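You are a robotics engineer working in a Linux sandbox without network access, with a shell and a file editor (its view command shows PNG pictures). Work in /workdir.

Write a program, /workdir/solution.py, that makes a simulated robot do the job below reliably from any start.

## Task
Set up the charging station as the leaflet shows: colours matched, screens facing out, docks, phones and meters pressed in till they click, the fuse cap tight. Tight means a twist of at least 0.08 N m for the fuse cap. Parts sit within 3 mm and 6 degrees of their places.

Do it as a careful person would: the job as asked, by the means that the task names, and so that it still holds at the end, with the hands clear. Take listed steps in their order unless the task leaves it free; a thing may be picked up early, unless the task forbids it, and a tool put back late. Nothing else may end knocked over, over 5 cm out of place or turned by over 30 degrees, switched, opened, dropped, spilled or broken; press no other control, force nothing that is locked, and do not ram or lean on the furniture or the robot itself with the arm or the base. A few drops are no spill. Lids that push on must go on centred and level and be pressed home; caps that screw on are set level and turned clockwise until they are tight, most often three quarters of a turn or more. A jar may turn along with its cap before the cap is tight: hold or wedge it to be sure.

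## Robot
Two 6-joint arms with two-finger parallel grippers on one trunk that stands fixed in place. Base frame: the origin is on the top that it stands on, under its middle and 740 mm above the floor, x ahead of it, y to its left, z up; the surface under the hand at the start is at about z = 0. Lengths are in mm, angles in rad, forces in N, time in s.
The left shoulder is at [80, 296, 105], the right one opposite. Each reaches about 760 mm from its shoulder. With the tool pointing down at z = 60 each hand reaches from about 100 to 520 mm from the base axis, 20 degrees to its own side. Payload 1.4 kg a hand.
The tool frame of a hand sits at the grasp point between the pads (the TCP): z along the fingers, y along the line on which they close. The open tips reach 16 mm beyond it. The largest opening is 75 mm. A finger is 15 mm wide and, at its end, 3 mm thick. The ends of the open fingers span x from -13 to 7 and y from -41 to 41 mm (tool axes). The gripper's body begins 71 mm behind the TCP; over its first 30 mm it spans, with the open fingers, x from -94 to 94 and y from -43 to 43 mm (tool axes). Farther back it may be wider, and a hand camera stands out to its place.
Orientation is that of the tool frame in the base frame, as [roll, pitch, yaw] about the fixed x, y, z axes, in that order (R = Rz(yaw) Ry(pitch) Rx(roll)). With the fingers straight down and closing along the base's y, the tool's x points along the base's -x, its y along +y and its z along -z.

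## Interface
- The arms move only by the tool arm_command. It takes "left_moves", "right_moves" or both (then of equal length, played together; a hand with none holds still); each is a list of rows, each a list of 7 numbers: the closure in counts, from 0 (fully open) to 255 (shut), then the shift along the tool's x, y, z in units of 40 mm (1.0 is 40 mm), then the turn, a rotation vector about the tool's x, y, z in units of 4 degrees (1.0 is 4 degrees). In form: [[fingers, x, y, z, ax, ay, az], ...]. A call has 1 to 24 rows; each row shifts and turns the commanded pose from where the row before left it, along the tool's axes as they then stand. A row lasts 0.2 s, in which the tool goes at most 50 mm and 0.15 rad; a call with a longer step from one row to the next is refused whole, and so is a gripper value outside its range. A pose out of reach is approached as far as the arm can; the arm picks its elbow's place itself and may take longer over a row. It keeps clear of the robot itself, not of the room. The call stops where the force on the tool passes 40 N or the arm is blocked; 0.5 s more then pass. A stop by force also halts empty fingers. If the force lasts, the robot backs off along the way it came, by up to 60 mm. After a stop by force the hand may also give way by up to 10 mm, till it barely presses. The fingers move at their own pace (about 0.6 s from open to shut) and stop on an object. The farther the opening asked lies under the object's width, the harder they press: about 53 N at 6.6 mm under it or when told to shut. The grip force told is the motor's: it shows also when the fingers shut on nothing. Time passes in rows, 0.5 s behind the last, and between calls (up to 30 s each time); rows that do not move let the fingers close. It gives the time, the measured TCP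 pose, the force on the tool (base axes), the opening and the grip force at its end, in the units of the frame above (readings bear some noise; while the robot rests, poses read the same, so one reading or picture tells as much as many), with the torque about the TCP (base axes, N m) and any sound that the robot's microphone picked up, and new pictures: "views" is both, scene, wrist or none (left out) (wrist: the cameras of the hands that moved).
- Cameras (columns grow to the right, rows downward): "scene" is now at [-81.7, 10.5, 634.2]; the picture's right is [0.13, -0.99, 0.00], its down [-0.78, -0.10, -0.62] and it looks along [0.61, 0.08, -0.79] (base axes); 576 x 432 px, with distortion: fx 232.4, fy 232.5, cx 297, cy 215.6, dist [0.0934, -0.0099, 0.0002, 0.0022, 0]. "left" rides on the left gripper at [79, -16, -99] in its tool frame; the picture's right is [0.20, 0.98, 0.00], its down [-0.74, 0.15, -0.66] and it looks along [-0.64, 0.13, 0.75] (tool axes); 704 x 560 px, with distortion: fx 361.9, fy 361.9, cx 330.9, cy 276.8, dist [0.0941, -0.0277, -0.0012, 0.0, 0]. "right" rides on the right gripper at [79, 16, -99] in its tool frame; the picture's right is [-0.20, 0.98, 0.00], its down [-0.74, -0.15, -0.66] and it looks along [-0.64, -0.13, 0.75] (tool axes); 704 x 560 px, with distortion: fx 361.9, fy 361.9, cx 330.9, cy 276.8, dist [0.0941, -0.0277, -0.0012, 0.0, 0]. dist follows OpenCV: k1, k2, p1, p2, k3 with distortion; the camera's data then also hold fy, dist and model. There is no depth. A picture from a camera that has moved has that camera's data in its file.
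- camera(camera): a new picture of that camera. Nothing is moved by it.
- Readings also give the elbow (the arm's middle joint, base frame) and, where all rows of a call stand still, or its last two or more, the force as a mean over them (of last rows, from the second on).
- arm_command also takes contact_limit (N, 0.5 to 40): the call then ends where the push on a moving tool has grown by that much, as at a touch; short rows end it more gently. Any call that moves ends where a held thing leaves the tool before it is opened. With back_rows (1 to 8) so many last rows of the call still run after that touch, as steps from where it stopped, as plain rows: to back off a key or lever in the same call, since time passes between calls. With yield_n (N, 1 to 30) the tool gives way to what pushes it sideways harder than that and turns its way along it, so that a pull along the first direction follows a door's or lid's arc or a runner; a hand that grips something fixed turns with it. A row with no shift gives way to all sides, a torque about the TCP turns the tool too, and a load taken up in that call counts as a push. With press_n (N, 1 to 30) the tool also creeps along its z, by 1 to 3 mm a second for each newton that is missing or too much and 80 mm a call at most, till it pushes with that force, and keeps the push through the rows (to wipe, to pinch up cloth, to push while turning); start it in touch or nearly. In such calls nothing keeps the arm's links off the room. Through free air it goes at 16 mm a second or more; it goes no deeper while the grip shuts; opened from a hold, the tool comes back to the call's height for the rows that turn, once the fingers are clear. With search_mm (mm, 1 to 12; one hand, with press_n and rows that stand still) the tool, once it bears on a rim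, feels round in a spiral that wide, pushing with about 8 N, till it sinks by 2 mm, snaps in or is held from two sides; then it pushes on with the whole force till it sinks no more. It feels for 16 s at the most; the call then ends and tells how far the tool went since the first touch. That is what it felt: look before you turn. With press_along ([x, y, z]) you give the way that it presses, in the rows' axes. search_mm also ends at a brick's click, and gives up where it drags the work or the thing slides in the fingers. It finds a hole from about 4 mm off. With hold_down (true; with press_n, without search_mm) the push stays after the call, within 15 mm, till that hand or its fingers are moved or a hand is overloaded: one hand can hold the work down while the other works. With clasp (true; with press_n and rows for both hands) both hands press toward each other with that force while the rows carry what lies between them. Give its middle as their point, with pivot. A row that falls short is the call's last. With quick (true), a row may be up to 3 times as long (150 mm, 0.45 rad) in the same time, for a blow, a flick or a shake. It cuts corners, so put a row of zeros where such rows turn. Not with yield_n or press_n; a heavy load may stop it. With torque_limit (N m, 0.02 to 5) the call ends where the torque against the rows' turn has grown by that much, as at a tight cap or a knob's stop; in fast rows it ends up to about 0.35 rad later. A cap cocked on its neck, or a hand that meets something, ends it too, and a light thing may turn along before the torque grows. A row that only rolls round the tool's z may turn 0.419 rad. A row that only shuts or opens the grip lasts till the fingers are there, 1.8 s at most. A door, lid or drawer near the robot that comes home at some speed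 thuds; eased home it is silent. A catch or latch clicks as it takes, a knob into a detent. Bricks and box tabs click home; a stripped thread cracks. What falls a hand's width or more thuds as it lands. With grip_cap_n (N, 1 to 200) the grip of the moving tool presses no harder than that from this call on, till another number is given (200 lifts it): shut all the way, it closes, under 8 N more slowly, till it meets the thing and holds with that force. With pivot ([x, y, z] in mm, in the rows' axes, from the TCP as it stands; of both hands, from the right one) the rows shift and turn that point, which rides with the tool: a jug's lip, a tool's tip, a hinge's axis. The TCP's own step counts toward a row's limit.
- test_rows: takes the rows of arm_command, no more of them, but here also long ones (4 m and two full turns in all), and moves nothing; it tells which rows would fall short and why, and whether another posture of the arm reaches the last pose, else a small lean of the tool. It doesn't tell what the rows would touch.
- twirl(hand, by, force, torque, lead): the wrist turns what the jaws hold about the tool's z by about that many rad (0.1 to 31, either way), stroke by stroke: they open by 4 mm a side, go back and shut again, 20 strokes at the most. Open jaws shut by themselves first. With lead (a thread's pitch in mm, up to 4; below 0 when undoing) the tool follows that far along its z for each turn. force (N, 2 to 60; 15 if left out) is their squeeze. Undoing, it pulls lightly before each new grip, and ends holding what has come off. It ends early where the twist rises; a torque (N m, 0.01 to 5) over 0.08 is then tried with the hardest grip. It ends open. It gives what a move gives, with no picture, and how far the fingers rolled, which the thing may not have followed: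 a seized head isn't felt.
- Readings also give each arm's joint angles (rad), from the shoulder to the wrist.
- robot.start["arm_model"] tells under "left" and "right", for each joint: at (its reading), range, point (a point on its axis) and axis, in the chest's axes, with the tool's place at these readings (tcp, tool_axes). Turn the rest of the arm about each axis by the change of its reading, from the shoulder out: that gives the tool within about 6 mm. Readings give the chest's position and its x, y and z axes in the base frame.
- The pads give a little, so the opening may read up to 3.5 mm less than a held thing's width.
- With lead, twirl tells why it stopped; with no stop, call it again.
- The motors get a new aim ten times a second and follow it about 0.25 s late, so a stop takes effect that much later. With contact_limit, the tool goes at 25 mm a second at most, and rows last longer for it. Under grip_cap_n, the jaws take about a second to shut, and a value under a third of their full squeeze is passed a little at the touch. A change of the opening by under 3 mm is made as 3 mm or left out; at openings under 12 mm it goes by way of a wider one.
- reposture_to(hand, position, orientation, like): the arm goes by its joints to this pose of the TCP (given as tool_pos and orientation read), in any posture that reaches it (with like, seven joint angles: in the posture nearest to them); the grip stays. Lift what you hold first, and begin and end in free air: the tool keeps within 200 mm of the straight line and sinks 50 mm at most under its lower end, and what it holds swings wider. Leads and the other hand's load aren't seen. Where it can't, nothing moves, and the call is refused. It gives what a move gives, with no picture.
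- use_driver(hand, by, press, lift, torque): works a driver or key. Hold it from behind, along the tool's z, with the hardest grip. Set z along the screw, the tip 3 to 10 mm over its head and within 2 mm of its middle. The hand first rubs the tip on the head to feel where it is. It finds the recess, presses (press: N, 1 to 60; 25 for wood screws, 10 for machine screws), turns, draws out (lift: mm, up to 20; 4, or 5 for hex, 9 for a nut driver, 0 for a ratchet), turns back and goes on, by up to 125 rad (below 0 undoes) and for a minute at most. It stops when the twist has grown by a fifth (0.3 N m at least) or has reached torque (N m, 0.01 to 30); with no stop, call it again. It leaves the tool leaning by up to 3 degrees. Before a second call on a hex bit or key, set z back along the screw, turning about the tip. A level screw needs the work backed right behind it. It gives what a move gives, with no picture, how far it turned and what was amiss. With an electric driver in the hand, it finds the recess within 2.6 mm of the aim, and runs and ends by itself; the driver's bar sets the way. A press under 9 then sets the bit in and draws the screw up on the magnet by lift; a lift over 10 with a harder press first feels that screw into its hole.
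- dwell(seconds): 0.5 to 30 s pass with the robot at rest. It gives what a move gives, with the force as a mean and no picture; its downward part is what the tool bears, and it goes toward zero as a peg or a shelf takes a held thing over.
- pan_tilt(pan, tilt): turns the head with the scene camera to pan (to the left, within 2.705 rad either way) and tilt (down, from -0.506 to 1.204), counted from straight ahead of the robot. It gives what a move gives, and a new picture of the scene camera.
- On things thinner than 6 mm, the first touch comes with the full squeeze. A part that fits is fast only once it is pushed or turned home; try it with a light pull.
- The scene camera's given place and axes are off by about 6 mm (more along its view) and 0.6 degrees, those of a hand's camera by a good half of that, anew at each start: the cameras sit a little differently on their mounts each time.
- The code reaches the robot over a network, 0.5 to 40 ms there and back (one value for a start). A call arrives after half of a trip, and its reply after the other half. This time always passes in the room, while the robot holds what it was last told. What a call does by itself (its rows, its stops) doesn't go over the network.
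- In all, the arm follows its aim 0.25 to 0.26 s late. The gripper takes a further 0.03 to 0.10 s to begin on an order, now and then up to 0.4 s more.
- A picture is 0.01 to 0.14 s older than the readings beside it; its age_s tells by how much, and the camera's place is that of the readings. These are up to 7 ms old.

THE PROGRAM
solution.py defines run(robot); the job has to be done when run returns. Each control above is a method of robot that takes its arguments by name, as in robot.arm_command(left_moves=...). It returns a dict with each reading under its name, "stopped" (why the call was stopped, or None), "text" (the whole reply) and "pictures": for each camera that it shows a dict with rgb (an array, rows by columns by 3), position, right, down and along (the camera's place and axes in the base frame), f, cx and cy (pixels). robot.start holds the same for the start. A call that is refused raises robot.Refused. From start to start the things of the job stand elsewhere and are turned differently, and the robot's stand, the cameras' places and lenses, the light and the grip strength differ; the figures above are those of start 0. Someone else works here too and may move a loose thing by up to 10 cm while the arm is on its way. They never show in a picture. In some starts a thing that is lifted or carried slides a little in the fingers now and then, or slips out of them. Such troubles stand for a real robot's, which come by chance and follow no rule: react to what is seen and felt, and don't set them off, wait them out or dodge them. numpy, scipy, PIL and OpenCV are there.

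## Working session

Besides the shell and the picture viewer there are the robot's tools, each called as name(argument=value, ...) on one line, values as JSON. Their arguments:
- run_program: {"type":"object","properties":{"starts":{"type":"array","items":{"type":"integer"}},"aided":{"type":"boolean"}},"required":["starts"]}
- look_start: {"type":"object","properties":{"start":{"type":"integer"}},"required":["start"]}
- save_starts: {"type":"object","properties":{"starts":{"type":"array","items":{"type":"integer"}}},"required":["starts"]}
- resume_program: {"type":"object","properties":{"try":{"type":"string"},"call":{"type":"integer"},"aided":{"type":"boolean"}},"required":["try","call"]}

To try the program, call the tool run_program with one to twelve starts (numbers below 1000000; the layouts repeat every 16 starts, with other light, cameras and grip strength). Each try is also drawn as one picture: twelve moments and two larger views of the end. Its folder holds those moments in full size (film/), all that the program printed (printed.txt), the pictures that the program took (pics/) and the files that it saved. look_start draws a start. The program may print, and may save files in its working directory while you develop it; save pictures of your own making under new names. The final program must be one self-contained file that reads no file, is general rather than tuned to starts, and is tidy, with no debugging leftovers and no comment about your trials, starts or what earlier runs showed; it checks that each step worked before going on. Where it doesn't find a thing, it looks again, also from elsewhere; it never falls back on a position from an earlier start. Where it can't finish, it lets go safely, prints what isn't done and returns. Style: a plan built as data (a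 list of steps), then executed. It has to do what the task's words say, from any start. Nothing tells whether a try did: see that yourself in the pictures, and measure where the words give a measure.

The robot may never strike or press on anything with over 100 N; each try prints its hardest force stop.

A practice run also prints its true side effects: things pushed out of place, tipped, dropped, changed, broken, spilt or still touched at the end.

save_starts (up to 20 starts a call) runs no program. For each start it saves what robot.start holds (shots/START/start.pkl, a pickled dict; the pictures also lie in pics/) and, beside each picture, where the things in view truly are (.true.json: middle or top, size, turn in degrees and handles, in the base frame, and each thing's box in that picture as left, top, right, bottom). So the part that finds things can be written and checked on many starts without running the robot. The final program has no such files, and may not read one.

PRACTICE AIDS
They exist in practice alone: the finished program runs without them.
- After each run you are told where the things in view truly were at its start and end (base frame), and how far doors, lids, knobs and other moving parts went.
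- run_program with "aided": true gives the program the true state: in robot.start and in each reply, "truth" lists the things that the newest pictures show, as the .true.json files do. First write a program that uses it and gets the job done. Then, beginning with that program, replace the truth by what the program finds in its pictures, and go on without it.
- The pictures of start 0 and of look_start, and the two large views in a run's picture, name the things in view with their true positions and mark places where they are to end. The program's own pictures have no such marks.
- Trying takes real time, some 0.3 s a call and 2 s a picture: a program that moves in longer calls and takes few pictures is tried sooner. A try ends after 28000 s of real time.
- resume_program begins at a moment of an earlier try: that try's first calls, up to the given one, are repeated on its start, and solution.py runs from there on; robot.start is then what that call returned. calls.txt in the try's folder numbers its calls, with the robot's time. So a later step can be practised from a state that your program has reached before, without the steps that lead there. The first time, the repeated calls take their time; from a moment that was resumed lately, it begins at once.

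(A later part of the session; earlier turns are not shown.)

```bash
cd /workdir && cat src/20_fit.py src/30_models.py src/35_spot.py
```

```text
# ---------------------------------------------------------------- fitting shapes to pictures

# A tone is a mix of red, green and blue that rises from outside an edge to inside it. "any" takes any change.
TONES = {
    "red": (0.8, -0.5, -0.3), "yellow": (0.4, 0.4, -0.8), "green": (-0.3, 0.8, -0.5), "blue": (-0.1, -0.7, 0.8),
    "dark": (-0.33, -0.34, -0.33), "light": (0.5, 0.3, 0.2), "any": (0, 0, 0),
}
COLOURS = ("red", "yellow", "green", "blue")
TONES.update({"not " + colour: tuple(-v for v in TONES[colour]) for colour in COLOURS})


class Shape:
    """Convex bodies, and marks: lines on their faces as (end, end, inward, face normal, tone, chamfer)."""

    def __init__(self, solids, marks=()):
        self.solids, self.marks = list(solids), list(marks)

    def __add__(self, other):
        return Shape(self.solids + other.solids, self.marks + other.marks)

    def moved(self, by):
        return Shape([Solid(solid.points + by, solid.tone) for solid in self.solids],
                     [(a + by, b + by, *rest) for a, b, *rest in self.marks])

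    def lines(self, eye):
        """The marks that face the eye and the outlines of the bodies."""
        found = []
        for a, b, inward, normal, tone, chamfer in self.marks:
            sight = unit(eye - (a + b) / 2)
            if sight @ normal > 0.12:
                sunk = chamfer * ((normal - inward) if sight @ (normal + inward) < 0 else 0)
                found.append((a + sunk, b + sunk, inward, tone, -1))
        for i, solid in enumerate(self.solids):
            if solid.tone:
                facing = solid.planes[:, :3] @ eye + solid.planes[:, 3] > 0
                for a, b in solid.ends[facing[solid.sides[:, 0]] != facing[solid.sides[:, 1]]]:
                    found.append((a, b, solid.middle - a, solid.tone, i))
        return found


def frame_marks(middle, u, v, tone, chamfer=0.0, corner=0.0):
    """The four sides of a rectangle with half sides u and v on a face with normal u x v."""
    middle, u, v = (np.array(w, float) for w in (middle, u, v))
    normal = unit(np.cross(u, v))
    middle = middle - chamfer * normal
    return [(middle + s * p - q, middle + s * p + q, -s * unit(p), normal, tone, chamfer)
            for p, q in ((u, v - corner * unit(v)), (v, u - corner * unit(u))) for s in (-1, 1)]


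def ring_marks(radius, z, tone, on_top=False):
    """A circle about the z axis: the rim of a drum's top, or a line round its side."""
    turns = np.arange(9) * np.pi / 4
    P = 1.04 * radius * np.c_[np.cos(turns), np.sin(turns), 0 * turns]
    return [(a + z * Z, b + z * Z, *((-unit(a + b), Z) if on_top else (-Z, unit(a + b))), tone, 0) for a, b in zip(P, P[1:])]


class View:
    """A picture with its lens. T is the camera's pose and cov its doubt."""

    def __init__(self, picture, gains=None):
        self.focus = np.array([picture["f"], picture.get("fy", picture["f"])], float)
        self.centre = np.array([picture["cx"], picture["cy"]], float)
        self.dist = np.array(picture.get("dist", np.zeros(5)), float)
        axes = np.array([picture["right"], picture["down"], picture["along"]], float).T
        self.T = self.read = pose(picture["position"], Rotation.from_matrix(axes).as_matrix())
        self.cov = np.zeros((6, 6))
        self.blinds = []
        rgb = np.asarray(picture["rgb"], np.float32)[..., :3]
        self.size = np.array(rgb.shape[1::-1])
        self.gains = self.balance(rgb) if gains is None else gains
        rgb = cv2.GaussianBlur(rgb, (0, 0), 0.6) * self.gains.astype(np.float32)
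        self.image = rgb / np.float32(np.percentile(rgb[::6, ::6].mean(2), 85))

    @staticmethod
    def balance(rgb):
        """Gains that make the commonest bright colour grey, leaving out the bluish half of the picture."""
        px = cv2.blur(rgb, (5, 5))[::6, ::6].reshape(-1, 3) + 1
        px = np.log(px[px.mean(1) > np.percentile(px.mean(1), 45)])
        tint = px - px.mean(1, keepdims=True)
        warmth = tint[:, 0] - tint[:, 2]
        cast = np.median(tint[warmth >= np.median(warmth)], 0)
        for width in (0.15, 0.1, 0.06):
            weight = np.exp(-(norm(tint - cast) / width) ** 2) + 1e-9
            cast = weight @ tint / weight.sum()
        return np.exp(-cast)

    def lens(self, Q):
        """Pixels of points given in the camera's frame."""
        depth = np.maximum(Q[..., 2], 1e-3)
        x, y = np.clip(Q[..., 0] / depth, -1.5, 1.5), np.clip(Q[..., 1] / depth, -1.5, 1.5)
        k1, k2, p1, p2, k3 = self.dist
        r2 = x * x + y * y
        far = np.minimum(r2, 2.6)
        g = 1 + far * (k1 + far * (k2 + far * k3))
        bent = np.stack([x * g + 2 * p1 * x * y + p2 * (r2 + 2 * x * x),
                         y * g + p1 * (r2 + 2 * y * y) + 2 * p2 * x * y], -1)
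        return bent * self.focus + self.centre

    def project(self, P):
        return self.lens(apply(inv(self.T), P))

    def rays(self, uv):
        uv = np.atleast_2d(np.asarray(uv, float))
        Q = np.c_[(uv - self.centre) / self.focus, np.ones(len(uv))]
        for _ in range(10):
            Q[:, :2] += 0.85 * (uv - self.lens(Q)) / self.focus
        return Q @ self.T[:3, :3].T

    def on_level(self, uv, z):
        ray = self.rays(uv)
        return self.T[:3, 3] + ray * ((z - self.T[2, 3]) / np.minimum(ray[:, 2], -1e-3))[:, None]

    def holds(self, uv, rim=3):
        return ((uv > rim) & (uv < self.size - 1 - rim)).all(-1)

    def shows(self, thing):
        """Whether the middle of a thing lies well within the picture."""
        Q = apply(inv(self.T) @ thing.T, thing.middle)
        return Q[2] > 30 and self.holds(self.lens(Q), 25)

    def sample(self, uv, image=None):
        uv = np.asarray(uv, np.float32)
        image = self.image if image is None else image
        return cv2.remap(image, uv[..., 0], uv[..., 1], cv2.INTER_LINEAR, borderMode=cv2.BORDER_REPLICATE)

    def hidden(self, P, others=()):
        """Which points the hand's own body or other things, as (shape, pose, margin), hide."""
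        eye, out = self.T[:3, 3], np.zeros(len(P), bool)
        sight = unit(P - eye)
        for shape, T, grow in [*self.blinds, *others]:
            back = inv(T)
            local_eye, local = apply(back, eye), apply(back, P)
            for solid in shape.solids:
                offset = apply(T, solid.middle) - eye
                near = ~out & (norm(np.cross(sight, offset)) < solid.radius + 2 * grow)
                if near.any():
                    out[near] = solid.hides(local_eye, local[near], grow)
        return out


class Edges:
    """Points on the lines of a shape that a view should show, and how they move with the shape's pose."""

    def __init__(self, view, shape, T, others, spacing):
        self.view, self.count = view, 0
        to_camera = inv(view.T) @ T
        eye = inv(to_camera)[:3, 3]
        lines = shape.lines(eye)
        if not lines:
            return
        a, b, inward = (np.array([line[k] for line in lines]) for k in range(3))
        pixel = norm((a + b) / 2 - eye) / view.focus[0]
        length = norm(np.cross(b - a, unit(a - eye))) / pixel
        is_mark = np.array([line[4] < 0 for line in lines])
        counts = np.clip(np.round(length / spacing), length > 1.2, 60).astype(int)
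        line = np.repeat(np.arange(len(lines)), counts)
        share = np.concatenate([(np.arange(n) + 0.5) / max(n, 1) for n in counts])
        trim = np.where(is_mark, np.minimum(1.5 / (length + 1e-6), 0.3), 0)[line]
        P = a[line] + (b - a)[line] * (trim + share * (1 - 2 * trim))[:, None]
        out = unit(np.cross((b - a)[line], P - eye))
        out *= -np.sign((out * inward[line]).sum(1))[:, None] * pixel[line, None]
        Q = apply(to_camera, P)
        keep = (Q[:, 2] > 20) & view.holds(view.lens(Q))
        self.total = len(P)
        owner = np.array([item[4] for item in lines])[line]
        tone = np.array([item[3] for item in lines])[line]
        for i, solid in enumerate(shape.solids):
            keep &= (owner == i) | ~solid.hides(eye, P + unit(eye - P) * np.where(owner < 0, 2.5, 0.3)[:, None])
            if solid.tone:
                keep &= (owner == i) | (owner < 0) | (tone != solid.tone) | ~solid.hides(eye, eye + 3 * (P + 1.5 * out - eye))
        keep[keep] = ~view.hidden(apply(T, P[keep]), others)
        self.count = int(keep.sum())
        if not self.count:
            return
        P, Q, out, self.line, self.tone = P[keep], Q[keep], out[keep], line[keep], tone[keep]
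        self.P, self.uv = P, view.lens(Q)
        R = to_camera[:3, :3]
        along = unit(view.lens(Q + 0.1 * unit(b - a)[self.line] @ R.T) - self.uv)
        self.normal = along[:, ::-1] * (1, -1)
        self.normal *= np.sign(((view.lens(Q + out @ R.T) - self.uv) * self.normal).sum(1))[:, None]
        slope = np.stack([((view.lens(Q + 0.01 * R[:, k]) - self.uv) * self.normal).sum(1) for k in range(3)], 1) * 100
        self.J = np.c_[slope, np.cross(P, slope)]
        self.weight = 1 / np.sqrt(np.bincount(self.line)[self.line] * 0.25 + 1)

    def strength(self, reach):
        """How much of the expected edge there is at each whole pixel from -reach to reach outward."""
        s = np.arange(-reach - 1, reach + 2)[None, :, None]
        line = self.uv[:, None] + s * self.normal[:, None]
        along = (self.normal[:, ::-1] * (1, -1))[:, None]
        colours = sum(self.view.sample(line + k * along) for k in (-1, 0, 1)) / 3
        change = colours[:, :-2] - colours[:, 2:]
        rise = np.einsum("nsc,nc->ns", change, np.array([TONES[t] for t in self.tone]))
        rise = np.where(self.tone[:, None] == "any", np.sqrt(change ** 2 @ (0.5, 0.25, 0.25)), np.maximum(rise, 0))
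        return rise / np.sqrt(np.maximum(colours[:, 1:-1].mean(2), 0.03) + 0.1) * self.view.holds(line[:, 1:-1], 0)

    def nearest(self, reach):
        """Offset and trust of the best edge within reach of each point."""
        S = self.strength(reach + 1)
        s = np.arange(-reach, reach + 1)
        peak = (S[:, 1:-1] >= S[:, :-2]) & (S[:, 1:-1] >= S[:, 2:])
        k = (S[:, 1:-1] * peak / (1 + (s / (0.6 * reach)) ** 2)).argmax(1)
        i = np.arange(len(S))
        before, top, after = S[i, k], S[i, k + 1], S[i, k + 2]
        offset = s[k] + np.clip(0.5 * (before - after) / np.minimum(before - 2 * top + after, -1e-6), -0.6, 0.6)
        return offset, peak[i, k] * top ** 2 / (top ** 2 + 0.05 ** 2)


class Fit:
    """The pose of a shape that suits a view best. support is the share of its edges that were found."""

    def __init__(self, view, shape, T, cov, others=(), search=True):
        self.view, self.shape, self.others = view, shape, others
        self.guess, self.prior = T, np.linalg.inv(cov + 1e-10 * np.eye(6))
        self.T, self.cov, self.info = T, cov, np.zeros((6, 6))
        self.count, self.support, self.seen = 0, 0.0, 0.0
        if search:
            self.search(cov)
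            self.search(cov * 0.15)
        for reach, width in ((4, 1.5), (2, 0.7), (2, 0.45)):
            self.refine(reach, width)

    def search(self, cov):
        """Tries many poses within the doubt and closes in on those that lie on the most edges."""
        edges = Edges(self.view, self.shape, self.T, self.others, 4.0)
        if edges.count < 6:
            return
        root = np.linalg.cholesky(cov + 1e-10 * np.eye(6))
        J = (edges.J @ root).astype(np.float32)
        sway = np.percentile(norm(J), 90)
        reach = int(np.clip(3 * sway + 2, 4, 70))
        S = edges.strength(reach)
        S = (S ** 2 / (S ** 2 + 0.08 ** 2) * edges.weight[:, None] ** 0.5).astype(np.float32)
        start = np.linalg.solve(root, gap(self.guess, self.T))
        rows = (np.arange(edges.count) * (2 * reach + 1))[None]
        chance = np.random.default_rng(0)
        tries = chance.standard_normal((1500, 6)) * chance.uniform(0.3, 1.4, (1500, 1))
        tries[0] = 0
        prior = root.T @ self.prior @ root
        for blur in np.geomspace(max(sway / 3, 0.8), 0.6, 5):
            soft = np.maximum(cv2.GaussianBlur(S, (2 * int(2.5 * blur) + 1, 1), blur) * (1 + blur / 2) ** 0.7, 0.7 * S)
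            soft[:, [0, -1]] = 0
            at = np.clip(np.rint(tries.astype(np.float32) @ J.T) + reach, 0, 2 * reach).astype(int)
            far = ((tries + start) @ prior * (tries + start)).sum(1)
            score = soft.ravel()[rows + at].mean(1) - 0.002 * far
            best = tries[np.argsort(-score)[:20]]
            shape = np.linalg.cholesky(np.linalg.inv(J.T @ J / (edges.count * (0.5 * blur) ** 2) + 4 * np.eye(6)))
            tries = np.r_[best, best[chance.integers(0, 20, 500)] + chance.standard_normal((500, 6)) @ shape.T]
        self.T = self.T @ step(root @ best[0])

    def refine(self, reach, width):
        edges = self.edges = Edges(self.view, self.shape, self.T, self.others, 2.5)
        self.count = edges.count
        if edges.count < 6:
            self.support = 0.0
            return
        offset, trust = edges.nearest(reach)
        drift, d = gap(self.guess, self.T), np.zeros(6)
        for _ in range(5):
            miss = offset - edges.J @ d
            w = trust * edges.weight ** 2 / (1 + (miss / width) ** 2) ** 2 / 0.3 ** 2
            self.info = edges.J.T @ (w[:, None] * edges.J)
            self.cov = np.linalg.inv(self.info + self.prior)
            d = self.cov @ (edges.J.T @ (w * offset) - self.prior @ drift)
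        self.T = self.T @ step(d)
        self.found = (abs(offset - edges.J @ d) < 1.0) & (trust > 0.3)
        self.support, self.seen = self.found.mean(), edges.count / edges.total

# ---------------------------------------------------------------- what the things look like

# A part's frame has its origin in the middle of its foot; set in place, x points away from the robot.
# The station's frame lies on its top, in the middle of the row of coloured labels.
MAT, STATION_TOP = 2.0, 36.4
BAYS = dict(zip(COLOURS, (117.0, 39.0, -39.0, -117.0)))
HOLDER = (31.0, -181.0)
HOLES = {"rest": (50.62, 2.25, 25.32, 0.95), "dock": (31.0, 14.22, 20.17, 0.95), "meter": (-25.0, 2.37, 6.13, 1.3)}


def hole_marks(kind, bay):
    x, deep, wide, chamfer = HOLES[kind]
    return frame_marks((x, BAYS[bay], 0), deep * X, wide * Y, "dark", chamfer)


LABELS = Shape([], [m for bay, y in BAYS.items() for m in frame_marks((0, y, 0), 7 * X, 27 * Y, bay)])
HOUSING = Shape([slab(2, (19.2, -18.1, -17.2), 62.3, 180, 17.2, 6.2, 0.4, "any")],
                frame_marks((-43.07, -18.1, -17.4), 10.8 * Z, 165 * Y, "dark"))
FUSE_HOLDER = Shape([drum(9.85, (0, 4), "dark", HOLDER), drum(5.85, (4, 9.5), "dark", HOLDER)])
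STATION = LABELS + HOUSING + FUSE_HOLDER + Shape([], [m for bay in BAYS for kind in HOLES for m in hole_marks(kind, bay)])
LEAFLET = Shape([Solid([(x + back, y, z) for x, z in ((0, 0), (160, 258)) for y in (-213, 213) for back in (0, 2)], "light")])


def dock_shape(colour):
    return Shape([box(14, 20, (0, 20.1), colour, 0.95), box((-14, -3.2), 20, (18, 26.2), colour, 0.95),
                  slab(2, (10, 0, 23.3), 1.25, 4, 3.2, 1, 0, "not " + colour)])


def phone_shape(colour):
    return Shape([slab(0, (0, 0, 62), 29, 62, 5, 8.4, 1, colour)],
                 frame_marks((-5, 0, 62), 58 * Z, 25.75 * Y, "not " + colour, corner=6)
                 + frame_marks((-5, 0, 85.6), 8.2 * Z, 15.3 * Y, "light"))


REST = Shape([slab(0, (0, 0, 42.5), 25, 42.5, 2, 6.5, 0.5, "any")])
METER = Shape([slab(0, (0, 0, 36.85), 12, 25.25, 6.05, 2.1, 0.9, "any"), box(2.25, 6, (0, 13))],
              frame_marks((-6.05, 0, 35.87), 19.59 * Z, 9.66 * Y, "dark")
              + frame_marks((-6.05, 0, 43.24), 9.58 * Z, 8.1 * Y, "light")
              + frame_marks((0, 0, 62.1), 2.25 * X, 6.12 * Y, "dark"))
FUSE = Shape([drum(3.07, (0, 32), "any", sides=12)],
             ring_marks(3.1, 32, "any", on_top=True) + ring_marks(3.07, 26.3, "any") + ring_marks(3.07, 5.7, "any"))
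CAP = Shape([Solid(np.r_[drum(10.95, (0, 18.7)).points, drum(9.6, (0, 20)).points], "dark")])

# Each rack: its half length, half width and height, and the feet of the things in it.
RACKS = {
    "phone": ((101, 40, 30), [(52 * k - 78, 0, 6) for k in range(4)]),
    "rest": ((84.3, 34.5, 26), [(44 * k - 66, 0, 6) for k in range(4)]),
    "meter": ((22, 113, 20), [(0, 96 - 48 * k, 8) for k in range(4)] + [(0, -96, 6)]),
}


def rack_shape(kind):
    a, b, h = RACKS[kind][0]
    return Shape([slab(2, (0, 0, h / 2), a, b, h / 2, 5, 0.8, "dark")])


@functools.lru_cache
def finger_shape(opening):
    """Both fingers, from the tips to where they stop tapering, in the tool frame."""
    tip = [(6.2, 0, 13.6), (6.2, 2.7, 13.6), (-5.45, 0, 13.9), (-5.45, 2.7, 13.9)]
    knee = [(x, y, -10.2) for x in (5.35, -24.55) for y in (0, 7.4)]
    root = [(x, y, -48) for x in (5.8, -49) for y in (0, 22.4)]
    return Shape([Solid([(x, side * (y + opening / 2), z) for x, y, z in part], "dark")
                  for side in (-1, 1) for part in (tip + knee, knee + root)])


PALM = Shape([box((-94, 8), 90, (-105, -44))])

# ---------------------------------------------------------------- spotting things in a wide view

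BENCH = np.array([[40, -520], [680, 720]])


def colour_maps(view):
    """For each kind of surface, how much each pixel looks like it."""
    if not hasattr(view, "maps"):
        r, g, b = np.log(view.image + 0.03).transpose(2, 0, 1)
        u, v, bright = r - g, b - g, view.image.max(2)
        ramp = lambda x, low, high: np.clip((x - low) / (high - low), 0, 1).astype(np.float32)
        maps = {"red": ramp(u - 0.7 * abs(v), 0.15, 0.45), "yellow": ramp(-v - 2.5 * abs(u - 0.17), 0.15, 0.5),
                "green": ramp(np.minimum(-0.62 * u, -v), 0.07, 0.22), "blue": ramp(np.minimum(v, 0.25 - u), 0.21, 0.38)}
        maps["colour"] = np.max(list(maps.values()), 0)
        maps["dark"] = ramp(-bright, -0.48, -0.3) * (1 - maps["colour"])
        maps["white"] = ramp(bright, 0.4, 0.62) * ramp(-np.hypot(u, v), -0.25, -0.12)
        maps["ground"] = (1 - maps["dark"]) * (1 - maps["colour"])
        view.maps = maps
    return view.maps


def station_sketch():
    patches = [(HOUSING.solids[0].points, "white"), (box((-43.2, -43), (-183, 147), (-28, -7)).points, "dark")]
    for bay, y in BAYS.items():
        patches += [(box((17, 45), (y - 20, y + 20), 0.1).points, "dark"), (box(7, (y - 27, y + 27), 0.1).points, bay)]
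    return patches


def rack_sketch(kind, feet):
    """Coloured patches, the farthest first, that look like a rack with things at these feet from the robot's side."""
    a, b, h = RACKS[kind][0]
    contents = {"phone": [(box(5, 29, (24, 124)), "colour"), (box((-5.2, -5), 24, (24, 117)), None)],
                "rest": [(box(2, 25, (20, 85)), "white")],
                "meter": [(box(6, 12, (12, 62)), "white"), (box((-6.2, -6), 9, (18, 55)), None)]}[kind]
    patches = [(box(a + 14, b + 14, (0, h)).points, "ground"), (box(a + 4, b + 4, (0, h + 3)).points, None),
               (box(a, b, (0, h)).points, "dark")]
    return patches + [(solid.points + foot, look) for foot in sorted(feet, key=lambda p: -p[0]) for solid, look in contents]


def match_sketch(view, patches, T, reach):
    """Slides a sketch drawn at T over the picture. Gives the best score and the pose that goes with it."""
    outlines = [view.project(apply(T, points)) for points, _ in patches]
    low = np.floor(np.concatenate(outlines).min(0)).astype(int)
    size = np.ceil(np.concatenate(outlines).max(0)).astype(int) - low + 1
    if size.max() > 1.2 * view.size.max():
        return 0.0, T
    looks = sorted({look for _, look in patches if look})
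    canvas = np.zeros(size[::-1], np.uint8)
    for outline, (_, look) in zip(outlines, patches):
        hull = cv2.convexHull(np.rint((outline - low) * 8).astype(np.int32))
        cv2.fillConvexPoly(canvas, hull, looks.index(look) + 1 if look else 0, shift=3)
    window = np.float32([[1, 0, reach - low[0]], [0, 1, reach - low[1]]])
    score = np.zeros((2 * reach + 1, 2 * reach + 1))
    for k, look in enumerate(looks):
        mask = (canvas == k + 1).astype(np.float32)
        area = cv2.warpAffine(colour_maps(view)[look], window, tuple(size + 2 * reach), flags=cv2.INTER_NEAREST)
        score += np.log(0.05 + cv2.matchTemplate(area, mask, cv2.TM_CCORR).clip(0) / max(mask.sum(), 1)) / len(looks)
    _, best, _, at = cv2.minMaxLoc(score)
    return np.exp(best), pose(view.on_level(view.project(T[:3, 3]) + at - reach, T[2, 3])[0], T[:3, :3])


def spot_sketch(view, patches, level, yaws, around=None):
    """The best few poses of a sketch anywhere on the bench, or near a point, the best first."""
    cell = int(view.focus[0] / 6)
    uv = np.mgrid[cell // 2:view.size[0]:cell, cell // 2:view.size[1]:cell].reshape(2, -1).T
    spots = view.on_level(uv, level)
    spots = spots[((spots[:, :2] > BENCH[0] + (60, 0)) & (spots[:, :2] < BENCH[1] - (90, 0))).all(1)]
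    if around is not None:
        spots = spots[norm(spots[:, :2] - around[:2]) < 220]
    tries, found = [match_sketch(view, patches, flat_pose(*spot, yaw), cell // 2 + 3)
                    for spot in spots for yaw in np.radians(yaws)], []
    while tries and len(found) < 4:
        best = max(tries, key=lambda t: t[0])
        tries = [t for t in tries if norm(t[1][:3, 3] - best[1][:3, 3]) > 30]
        for turn in (0.16, 0.08, 0.04):
            best = max((match_sketch(view, patches, best[1] @ pose(R=rot(Z, k * turn)), 5) for k in (-1, 0, 1)), key=lambda t: t[0])
        found.append(best)
    return [T for score, T in sorted(found, key=lambda t: -t[0]) if score > 0.3 and T[0, 3] > BENCH[0, 0] + 90]


def spot_blobs(view, look, size, level, known):
    """Places of patches of one look that suit a thing of this size, with scores. known: (points, margin) to leave out."""
    mask = (colour_maps(view)[look] > 0.5).astype(np.uint8)
    for points, margin in known:
        inside = apply(inv(view.T), points)[:, 2] > 10
        if inside.sum() > 2:
            hull = cv2.convexHull(np.rint(view.project(points[inside])).astype(np.int32))
            cv2.fillConvexPoly(mask, hull, 0)
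            cv2.polylines(mask, [hull], True, 0, max(1, int(2 * margin * view.focus[0] / norm(points.mean(0) - view.T[:3, 3]))))
    _, _, stats, middles = cv2.connectedComponentsWithStats(cv2.morphologyEx(mask, cv2.MORPH_OPEN, np.ones((2, 2))))
    found = []
    for (_, _, wide, high, area), uv in zip(stats[1:], middles[1:]):
        spot = view.on_level(uv, level)[0]
        depth = apply(inv(view.T), spot)[2]
        share = area * (depth / view.focus[0] / size) ** 2 * depth / norm(spot - view.T[:3, 3])
        if (spot[:2] > BENCH[0]).all() and (spot[:2] < BENCH[1]).all() and 0.04 < share < 2.5:
            found.append((np.exp(-abs(np.log(share))) * min(1, area / max(wide, high) ** 2 / 0.5), spot))
    return sorted(found, key=lambda f: -f[0])
```

```bash
cd /workdir && cat src/40_chain.py src/45_arm.py src/50_survey.py
```

```text
# ---------------------------------------------------------------- kinematics

JOINTS = [0, 1, 3, 4, 5, 6]
STRAIGHT = 0.3  # an elbow that is bent less than this does not move smoothly


class Chain:
    """The six joints of one arm. Every method takes a stack of joint angles or poses."""

    def __init__(self, start, side):
        model = start["arm_model"][side]
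        axes, origin = np.array(start["chest axes"]), np.array(start["chest position"])
        self.home, self.range = np.array(model["at"])[JOINTS], np.array(model["range"])[JOINTS]
        self.points = np.array(model["point"])[JOINTS] @ axes + origin
        self.axes = unit(np.array(model["axis"])[JOINTS] @ axes)
        self.tool = pose(np.array(model["tcp"]) @ axes + origin,
                         Rotation.from_matrix((np.array(model["tool_axes"]) @ axes).T).as_matrix())
        p, a = self.points, self.axes
        wrist = p[5] + a[5] * ((p[4] - p[5]) @ a[5])
        self.wrist, self.roll_axis = apply(inv(self.tool), wrist), a[5] @ self.tool[:3, :3]
        self.bearing = np.arctan2(-a[1, 0], a[1, 1])
        self.links = [self.in_plane(v, self.bearing) for v in np.diff([*p[:4], wrist], axis=0)]
        self.bend_axis = self.in_plane(a[4], self.bearing)
        self.handed = np.sign(np.cross(a[1], a[5]) @ a[4])

    @staticmethod
    def in_plane(v, bearing):
        return v[..., 0] * np.cos(bearing) + v[..., 1] * np.sin(bearing) - 1j * v[..., 2]

    def forward(self, q):
        """The tool's poses, and a point on each joint's axis with that axis."""
        q = np.atleast_2d(q)
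        R, shift, points, axes = np.eye(3)[None], np.zeros((1, 3)), [], []
        for p, a, angle in zip(self.points, self.axes, (q - self.home).T):
            at = R @ p + shift
            R = R @ rot(a, angle)
            shift = at - R @ p
            points.append(R @ p + shift)
            axes.append(R @ a)
        T = np.tile(np.eye(4), (len(q), 1, 1))
        T[:, :3, :3], T[:, :3, 3] = R, shift
        return T @ self.tool, np.stack(points, 1), np.stack(axes, 1)

    def jacobian(self, q, at=(0, 0, 0)):
        """Shift of a point of the tool and turn of the tool, in base axes, for each joint."""
        T, points, axes = self.forward(q)
        lever = (T[:, :3, :3] @ np.asarray(at, float) + T[:, :3, 3])[:, None] - points
        return np.concatenate([np.cross(axes, lever), axes], 2).transpose(0, 2, 1)

    def own_weight(self, q):
        """Torque of the arm's weight about each joint, in N m."""
        T, p, axes = self.forward(q)
        on_tool = [T[:, :3, :3] @ v + T[:, :3, 3] for v in (self.wrist, self.wrist * (1, 1, 0.55))]
        masses = zip((1.3, 1.0, 0.45, 0.4, 0.7), [(p[:, 1] + p[:, 2]) / 2, (p[:, 2] + p[:, 3]) / 2, p[:, 4], *on_tool])
        return sum((np.cross(centre[:, None] - p, -9.81e-3 * kg * Z) * axes).sum(2) * (np.arange(6) <= k + 1)
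                   for k, (kg, centre) in enumerate(masses))

    def inverse(self, T):
        """Joint angles, elbow up, and by how much they stay within their ranges (below 0: out of reach)."""
        T = np.reshape(T, (-1, 4, 4))
        R, a = T[:, :3, :3], self.axes
        shoulder, upper, fore, hand = self.links
        wrist = T[:, :3, 3] + R @ self.wrist - self.points[0]
        bearing = np.arctan2(wrist[:, 1], wrist[:, 0])
        across = np.stack([-np.sin(bearing), np.cos(bearing), 0 * bearing], 1)
        pitch = np.angle(self.in_plane(self.handed * np.cross(across, R @ self.roll_axis), bearing) / self.bend_axis)
        span = self.in_plane(wrist, bearing) - hand * np.exp(1j * pitch) - shoulder
        cosine = (abs(span) ** 2 - abs(upper) ** 2 - abs(fore) ** 2) / (2 * abs(upper * fore))
        crook = np.arccos(np.clip(cosine, -1, 1))
        elbow = crook - np.angle(fore / upper)
        lift = np.angle(span / (upper + fore * np.exp(1j * elbow)))
        swing = bearing - self.bearing
        rest = (rot(Z, swing) @ rot(a[1], pitch)).transpose(0, 2, 1) @ R @ self.tool[:3, :3].T
        v = rest @ a[5]
        bend = np.arctan2(v @ np.cross(a[4], a[5]), v @ a[5])
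        v = rot(a[4], -bend) @ rest @ a[4]
        roll = np.arctan2(v @ np.cross(a[5], a[4]), v @ a[4])
        q = self.home + np.stack([swing * a[0, 2], lift, elbow, pitch - lift - elbow, bend, roll], 1)
        q = self.range.mean(1) + wrap(q - self.range.mean(1))
        return q, np.minimum(self.margin(q), 0.4 * (crook - STRAIGHT) + np.minimum(1 - abs(cosine), 0))

    def margin(self, q):
        return np.minimum(q - self.range[:, 0], self.range[:, 1] - q).min(-1)


def tool_axes(yaw, tilt):
    """Fingers down, heading along yaw and tipped forward by tilt (both in degrees)."""
    return rot(Z, np.radians(yaw)) @ rot(Y, -np.radians(tilt)) @ DOWN

# ---------------------------------------------------------------- moving an arm

# Per joint: N m per rad; the lag by friction in rad, unloaded and per N m; the bend in rad per N m; the play in rad.
STIFFNESS = np.array([78, 78, 78, 10, 10, 10.0])
FRICTION = np.array([[6, 3.6, 3.6, 9.9, 10.5, 10.5], [0, 1.95, 1.95, 3.5, 5, 0]]) / 1000
SAG = np.array([0, 1, 5, 10, 5, 5]) / 1000
BACKLASH = np.array([3.3, 0.8, 0.4, 1.1, 2.4, 2.1]) / 1000
SHOULDER, WRIST = np.array([[0, 1, 0, 0, 0, 0], [0, 0, 0, 1, 1, 0]])
WIDEST = 75.0
PINCH = np.array([-1.0, 0.0, 6.0])
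PHONE_WEIGHT = 1.3


class Trouble(Exception):
    """Something did not go as planned."""


class Missing(Trouble):
    """A part is nowhere to be seen."""

    def __init__(self, part):
        super().__init__(f"the {part.name} was not found")
        self.part = part


class Arm:
    """One arm. q is what its motors read and told what they were told; errors turn q into the true angles."""

    def __init__(self, robot, side):
        self.robot, self.side, self.chain = robot, side, Chain(robot.start, side)
        self.errors = np.array([np.zeros(6), SAG, BACKLASH, np.zeros(6)])
        self.slack, self.closure, self.clicked = np.zeros(6), 0.0, False
        self.held = self.in_hand = self.hold_doubt = self.width = None
        self.read(robot.start)
        self.told = self.q.copy()
        self.gains = View(robot.start["pictures"][side]).gains
        self.nominal_mount = inv(self.chain.forward(self.q)[0][0]) @ View(robot.start["pictures"][side]).T
        self.mount, self.mount_support = self.nominal_mount, 0.5
        self.parked = self.solve(pose((220, 380 if side == "left" else -320, 280), tool_axes(15 * (side == "left"), 45)))[0][0]

    def read(self, reply):
        self.reply = reply
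        value = lambda name: np.array(reply[f"{self.side}_{name}"], float)
        q = value("joint angles")[JOINTS]
        told = pose(value("tool_pos"), Rotation.from_euler("xyz", value("orientation")).as_matrix())
        T, noise = self.chain.forward(q)[0][0], np.repeat([0.12, 0.0006], 3)
        J = self.chain.jacobian(q)[0] / noise[:, None]
        miss = (gap(T, told).reshape(2, 3) @ T[:3, :3].T).ravel() / noise
        self.q = q + np.linalg.solve(J.T @ J + np.eye(6) / 0.0006 ** 2, J.T @ miss)
        self.opening, self.force = float(value("finger_gap")), value("contact_force")

    def load(self, q):
        """Torque of the held part's weight about each joint, in N m."""
        if self.held is None or self.held.kind != "phone":
            return np.zeros_like(np.atleast_2d(q))
        return -PHONE_WEIGHT / 1000 * self.chain.jacobian(q, apply(self.in_hand, self.held.middle))[:, 2]

    def droop(self, q):
        """How far the joints give way to the weight that the motors do not make up for."""
        return (self.load(q) + 0.03 * self.chain.own_weight(q)) / STIFFNESS

    def friction(self, q):
        return FRICTION[0] + FRICTION[1] * abs(self.chain.own_weight(q) + self.load(q))

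    @property
    def aim(self):
        """Where the motors would come to rest without friction."""
        return self.told + self.droop(self.told)[0]

    def error_terms(self, q, slack):
        """What each kind of error (offset, sag, backlash, local rest) is multiplied with."""
        q = np.atleast_2d(q)
        return np.stack([np.ones_like(q), self.chain.own_weight(q) + self.load(q), -slack + 0 * q, np.ones_like(q)], 1)

    def true_angles(self, q, slack):
        return q + (self.error_terms(q, slack) * self.errors).sum(1)

    def motor_angles(self, true, slack=0.0):
        return true - (self.error_terms(true, slack) * self.errors).sum(1)

    @property
    def angles(self):
        return self.true_angles(self.q, self.slack)[0]

    @property
    def tool(self):
        return self.chain.forward(self.angles)[0][0]

    @property
    def foot(self):
        """The point that pushes, in the tool frame."""
        return self.in_hand[:3, 3] if self.held else PINCH

    def blinds(self):
        """What hides things from the hand's camera, as (shape, pose in the hand, margin)."""
        hand = [(finger_shape(round(self.opening)) + PALM, np.eye(4), 1.5)]
        return hand + [(self.held.shape, self.in_hand, 1.5)] if self.held else hand

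    def solve(self, T):
        """True joint angles for tool poses, and how far their motors stay from the ends of their ranges."""
        true, margin = self.chain.inverse(T)
        return true, np.minimum(margin + 0.02, self.chain.margin(true - self.errors[0]))

    def send(self, aims, opening=None, look=False, **options):
        """Plays one row for each of the aims. Gives why the arm was stopped, if it was."""
        aims = np.asarray(aims)
        if opening is not None:
            self.closure = float(np.clip(255 * (1 - opening / WIDEST), 0, 255))
        told = np.clip(aims - self.droop(aims), self.chain.range[:, 0] + 0.004, self.chain.range[:, 1] - 0.004)
        for first in range(0, len(aims), 24):
            part = slice(first, first + 24)
            poses = self.chain.forward(np.r_[[self.told], told[part]])[0]
            rows = [[self.closure, *(gap(A, B) / np.repeat([40, np.radians(4)], 3)).tolist()]
                    for A, B in zip(poses, poses[1:])]
            views = "wrist" if look and part.stop >= len(aims) else "none"
            before = self.q
            self.take(self.robot.arm_command(**{self.side + "_moves": rows}, views=views, **options))
            stopped = self.reply["stopped"] or ("out of reach" if "out of reach" in self.reply["text"] else None)
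            self.track_slack(before, [] if stopped else aims[part])
            self.told = self.q.copy() if stopped else told[part][-1]
            if self.has_lost():
                raise Trouble(f"the {self.held.name} slipped out of the hand")
            if stopped:
                return stopped
        return None

    def has_lost(self):
        return self.held is not None and self.opening < self.width - 3.5

    def track_slack(self, start, aims):
        """Notes on which side of its backlash each joint lies, from how far it has gone since it last turned round."""
        at, way, lag = start, np.zeros(6), self.friction(self.q)[0]
        for aim in aims:
            dragged = np.clip(at, aim - lag, aim + lag)
            back = (dragged - at) * way < 0
            self.slack = np.clip(self.slack + back * (at - start) / BACKLASH, -1, 1)
            start, way, at = np.where(back, at, start), np.where(dragged == at, way, dragged - at), dragged
        self.slack = np.clip(self.slack + (self.q - start) / np.maximum(BACKLASH, 0.0015), -1, 1)

    def take(self, reply):
        self.read(reply)
        heard = " ".join(line for line in reply["text"].lower().splitlines() if line.startswith("heard"))
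        for sound in re.findall("snap|click|pop", heard):
            self.clicked = sound != "pop"

    def rows(self, path, pace=1.0):
        """Aims along a path of aims, at a share of full speed, starting and ending gently."""
        path = np.asarray(path)
        pieces = np.maximum(np.ceil(abs(np.diff(path, axis=0)).max(1) / 0.03).astype(int), 1)
        path = np.concatenate([np.linspace(a, b, n, endpoint=False) for a, b, n in zip(path, path[1:], pieces)] + [path[-1:]])
        T = self.chain.forward(path)[0]
        turn = Rotation.from_matrix(T[:-1, :3, :3].transpose(0, 2, 1) @ T[1:, :3, :3]).magnitude()
        cost = np.max([norm(np.diff(T[:, :3, 3], axis=0)) / 45, turn / 0.135, abs(np.diff(path, axis=0)).max(1) / 0.2], 0)
        cost = np.r_[0, np.cumsum(cost + 1e-9)]
        for count in itertools.count(1):
            speeds = np.minimum(pace, np.minimum(0.4 * np.arange(1, count + 1), 0.12 * 2.2 ** np.arange(count)[::-1].clip(0, 9)))
            if speeds.sum() >= cost[-1]:
                marks = np.cumsum(speeds) / speeds.sum() * cost[-1]
                return np.stack([np.interp(marks, cost, column) for column in path.T], 1)

    def lead(self, path):
        """Aims for true joint angles: each motor that has to move leads by what friction takes."""
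        way, trail, aims = np.zeros(6), self.angles, []
        for true, motor, lag in zip(path, self.motor_angles(path), self.friction(path)):
            moves = abs(true - trail) > 0.0012
            way, trail = np.where(moves, np.sign(true - trail), way), np.where(moves, true, trail)
            aims.append(np.where(way, motor + way * (lag + self.errors[2]), self.q))
        return np.array(aims)

    def play(self, aims, rest=1, **options):
        """Sends aims, splitting steps that are too long."""
        T = self.chain.forward(np.r_[[self.aim], aims])[0]
        steps = [gap(A, B) for A, B in zip(T, T[1:])]
        counts = [int(max(norm(d[:3]) / 47, norm(d[3:]) / 0.14)) + 1 for d in steps]
        aims = np.concatenate([np.linspace(a, b, n + 1)[1:] for a, b, n in zip([self.aim, *aims], aims, counts)])
        return self.send(np.r_[aims, np.tile(aims[-1], (rest, 1))], **options)

    def follow(self, path, pace=1.0, **options):
        """Moves through true joint angles."""
        return self.play(self.lead(self.rows(np.r_[[self.angles], np.reshape(path, (-1, 6))], 0.85 * pace)), **options)

    def line(self, goal):
        """Joint angles along the straight way of the tool to a pose."""
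        here = self.tool
        count = int(max(norm(gap(here, goal)[:3]) / 12, norm(gap(here, goal)[3:]) / 0.1)) + 1
        return self.solve([between(here, goal, (k + 1) / count) for k in range(count)])[0]

    def reach(self, goal, within=1.5):
        """Goes slowly to a nearby pose, and once more if the pinch is not there."""
        for _ in range(2):
            if self.follow(self.line(goal), 0.2) or norm(apply(goal, PINCH) - apply(self.tool, PINCH)) < within:
                break

    def sight(self, point):
        """The turns of the shoulder and of two wrist joints that bring the foot to a point."""
        J = self.chain.jacobian(self.angles, self.foot)[0, :3] * (SHOULDER + WRIST)
        return np.linalg.pinv(J) @ (point - apply(self.tool, self.foot))

    def steer(self, point):
        """Turns the wrist until the shoulder alone can lower the foot on to a point."""
        for _ in range(6):
            turn = self.sight(point) * WRIST
            way = np.sign(turn) * (abs(turn) > 0.003)
            if not way.any():
                return
            lag = np.clip((self.aim - self.q) * way, *np.outer((1, 1.6), self.friction(self.q)))
            self.send([self.q + way * (abs(turn) + lag + BACKLASH * (1 - way * self.slack))] * 2)

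    def lower(self, point, beyond, **options):
        """Lowers the foot by the shoulder alone, while friction holds the other joints."""
        turn, lag = self.sight(point - beyond * Z), self.friction(self.q)[0]
        return self.play([self.q + (share * turn + lag) * SHOULDER for share in (0.3, 0.55, 0.8, 1)], **options)

    def press(self, true, pushes, **options):
        """Aims at joint angles and so far beyond them that the foot gives each of the pushes in turn.

        A push is a force in N and a twist about the vertical in N m.
        """
        J, lag = self.chain.jacobian(true, self.foot)[0], self.friction(true)
        torques = np.reshape(pushes, (-1, 4)) @ np.r_[J[:3] / 1000, J[5:]]
        bends = (1 / STIFFNESS + self.errors[1]) * torques + np.tanh(torques / (2 * lag * STIFFNESS)) * lag
        return self.play(self.motor_angles(true) + bends, **options)

    def set_fingers(self, opening, **options):
        return self.send([self.aim], opening, **options)

    def settle(self):
        """Aims the motors where they stand. That ends any push, and the drift that the rows gather."""
        told = self.q - self.droop(self.q)[0]
        T = self.chain.forward(told)[0][0]
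        try:
            self.take(self.robot.reposture_to(hand=self.side, position=T[:3, 3].tolist(), like=np.insert(told, 2, 0).tolist(),
                                              orientation=Rotation.from_matrix(T[:3, :3]).as_euler("xyz").tolist()))
            self.told = told
        except self.robot.Refused:
            self.play([self.q])

# ---------------------------------------------------------------- calibration

ERROR_DOUBT = np.array([[45, 40, 30, 45, 45, 70], [0.1, 1.5, 2.5, 6, 6, 3], [1.2, 1, 1, 1.2, 1.2, 1.2], [2.5, 2, 2.5, 4, 4, 4]]) / 1000
HEAD_DOUBT, HEAD_TURN = spread((5, 5, 9), 0.6), spread(1.0, 0.15)


class Survey:
    """A Kalman filter over the errors of both arms and of the head camera, and over the poses of all things."""

    def __init__(self, arms, things):
        self.arms, self.things, self.head = arms, things, np.zeros(6)
        self.cov = block_diag(*map(self.first_doubt, arms), HEAD_DOUBT, np.zeros((6 * len(things),) * 2))
        sizes = [ERROR_DOUBT.size] * len(arms) + [6] * (len(things) + 1)
        self.slot = {key: np.arange(end - size, end) for key, size, end in zip([*arms, None, *things], sizes, np.cumsum(sizes))}
        self.last = {arm: arm.q for arm in arms}

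    @staticmethod
    def first_doubt(arm):
        """The joints may be far off, but in such a way that the fingertips are not."""
        cov = np.diag(ERROR_DOUBT.ravel() ** 2)
        H = np.tile(arm.chain.jacobian(arm.q)[0, :3], 4) * arm.error_terms(arm.q, 0.0).ravel()
        return cov - cov @ H.T @ np.linalg.solve(H @ cov @ H.T + 7 ** 2 * np.eye(3), H @ cov)

    def put(self, thing, T, cov, on=None):
        """Starts afresh with a thing at T, give or take cov. It shares the doubt of what it stands on."""
        own, base = self.slot[thing], self.slot[on]
        A = carry_over(inv(on.T) @ T) if on else np.zeros((6, 6))
        shared = A @ self.cov[base]
        self.cov[own], self.cov[:, own] = shared, shared.T
        self.cov[np.ix_(own, own)] = shared[:, base] @ A.T + cov
        thing.T = T

    def save(self):
        return self.cov.copy(), [thing.T for thing in self.things]

    def restore(self, saved):
        """Takes back what has been put since saving."""
        self.cov = saved[0].copy()
        for thing, T in zip(self.things, saved[1]):
            thing.T = T

    def view(self, picture, arm=None):
        """A view from the head or an arm as it stands. The arm's local error fades with the way that it has gone."""
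        view = View(picture, arm.gains if arm else None)
        view.arm = arm
        if arm:
            local, keep = self.slot[arm][-6:], (0.6 if arm.held else 0.93) * np.exp(-norm(arm.q - self.last[arm]) / 0.6)
            self.cov[local] *= keep
            self.cov[:, local] *= keep
            self.cov[local, local] += (1 - keep ** 2) * ERROR_DOUBT[-1] ** 2
            arm.errors[-1] *= keep
            view.q, view.terms, self.last[arm] = arm.q, arm.error_terms(arm.q, arm.slack)[0], arm.q
        else:
            self.cov[np.ix_(self.slot[None], self.slot[None])] += HEAD_TURN
        self.locate(view)
        return view

    def locate(self, view):
        """Sets the view's pose, and how it moves with each of its errors."""
        arm = view.arm
        if not arm:
            view.T, view.slopes = view.read @ step(self.head), np.eye(6)
            return
        true = view.q + (view.terms * arm.errors).sum(0)
        tool = arm.chain.forward(true)[0][0]
        view.T = tool @ arm.mount
        J = block_diag(view.T[:3, :3].T, view.T[:3, :3].T) @ arm.chain.jacobian(true, arm.mount[:3, 3])[0]
        view.slopes = np.tile(J, 4) * view.terms.ravel()
        view.blinds = [(shape, tool @ T, grow) for shape, T, grow in arm.blinds()]

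    def slopes(self, view, thing):
        """How the pose that a thing has in a view changes with the unknowns."""
        H = np.zeros((6, len(self.cov)))
        H[:, self.slot[view.arm]] = -carry_over(inv(view.T) @ thing.T) @ view.slopes
        H[:, self.slot[thing]] = np.eye(6)
        return H

    def doubt(self, view, thing):
        H = self.slopes(view, thing)
        return H @ self.cov @ H.T

    def sway(self, thing, against):
        """The doubt in mm of a thing's place on the bench, measured from another."""
        H = np.c_[np.eye(6), -carry_over(inv(against.T) @ thing.T)][:2]
        both = np.r_[self.slot[thing], self.slot[against]]
        return np.sqrt(abs(np.trace(H @ self.cov[np.ix_(both, both)] @ H.T)))

    def learn(self, view, thing, fit):
        weight = np.linalg.solve(np.eye(6) + fit.info @ thing.roughness, fit.info)
        seen, done = inv(view.T) @ fit.T, np.zeros(len(self.cov))
        for _ in range(3):
            H = self.slopes(view, thing)
            gain = self.cov @ H.T @ np.linalg.solve(np.eye(6) + weight @ H @ self.cov @ H.T, weight)
            change = gain @ (gap(thing.T, view.T @ seen) + H @ done) - done
            done += change
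            self.head = self.head + change[self.slot[None]]
            for arm in self.arms:
                arm.errors = arm.errors + change[self.slot[arm]].reshape(-1, 6)
            for other in self.things:
                other.T = None if other.T is None else other.T @ step(change[self.slot[other]])
            self.locate(view)
        self.cov -= gain @ H @ self.cov
        self.cov = (self.cov + self.cov.T) / 2
```

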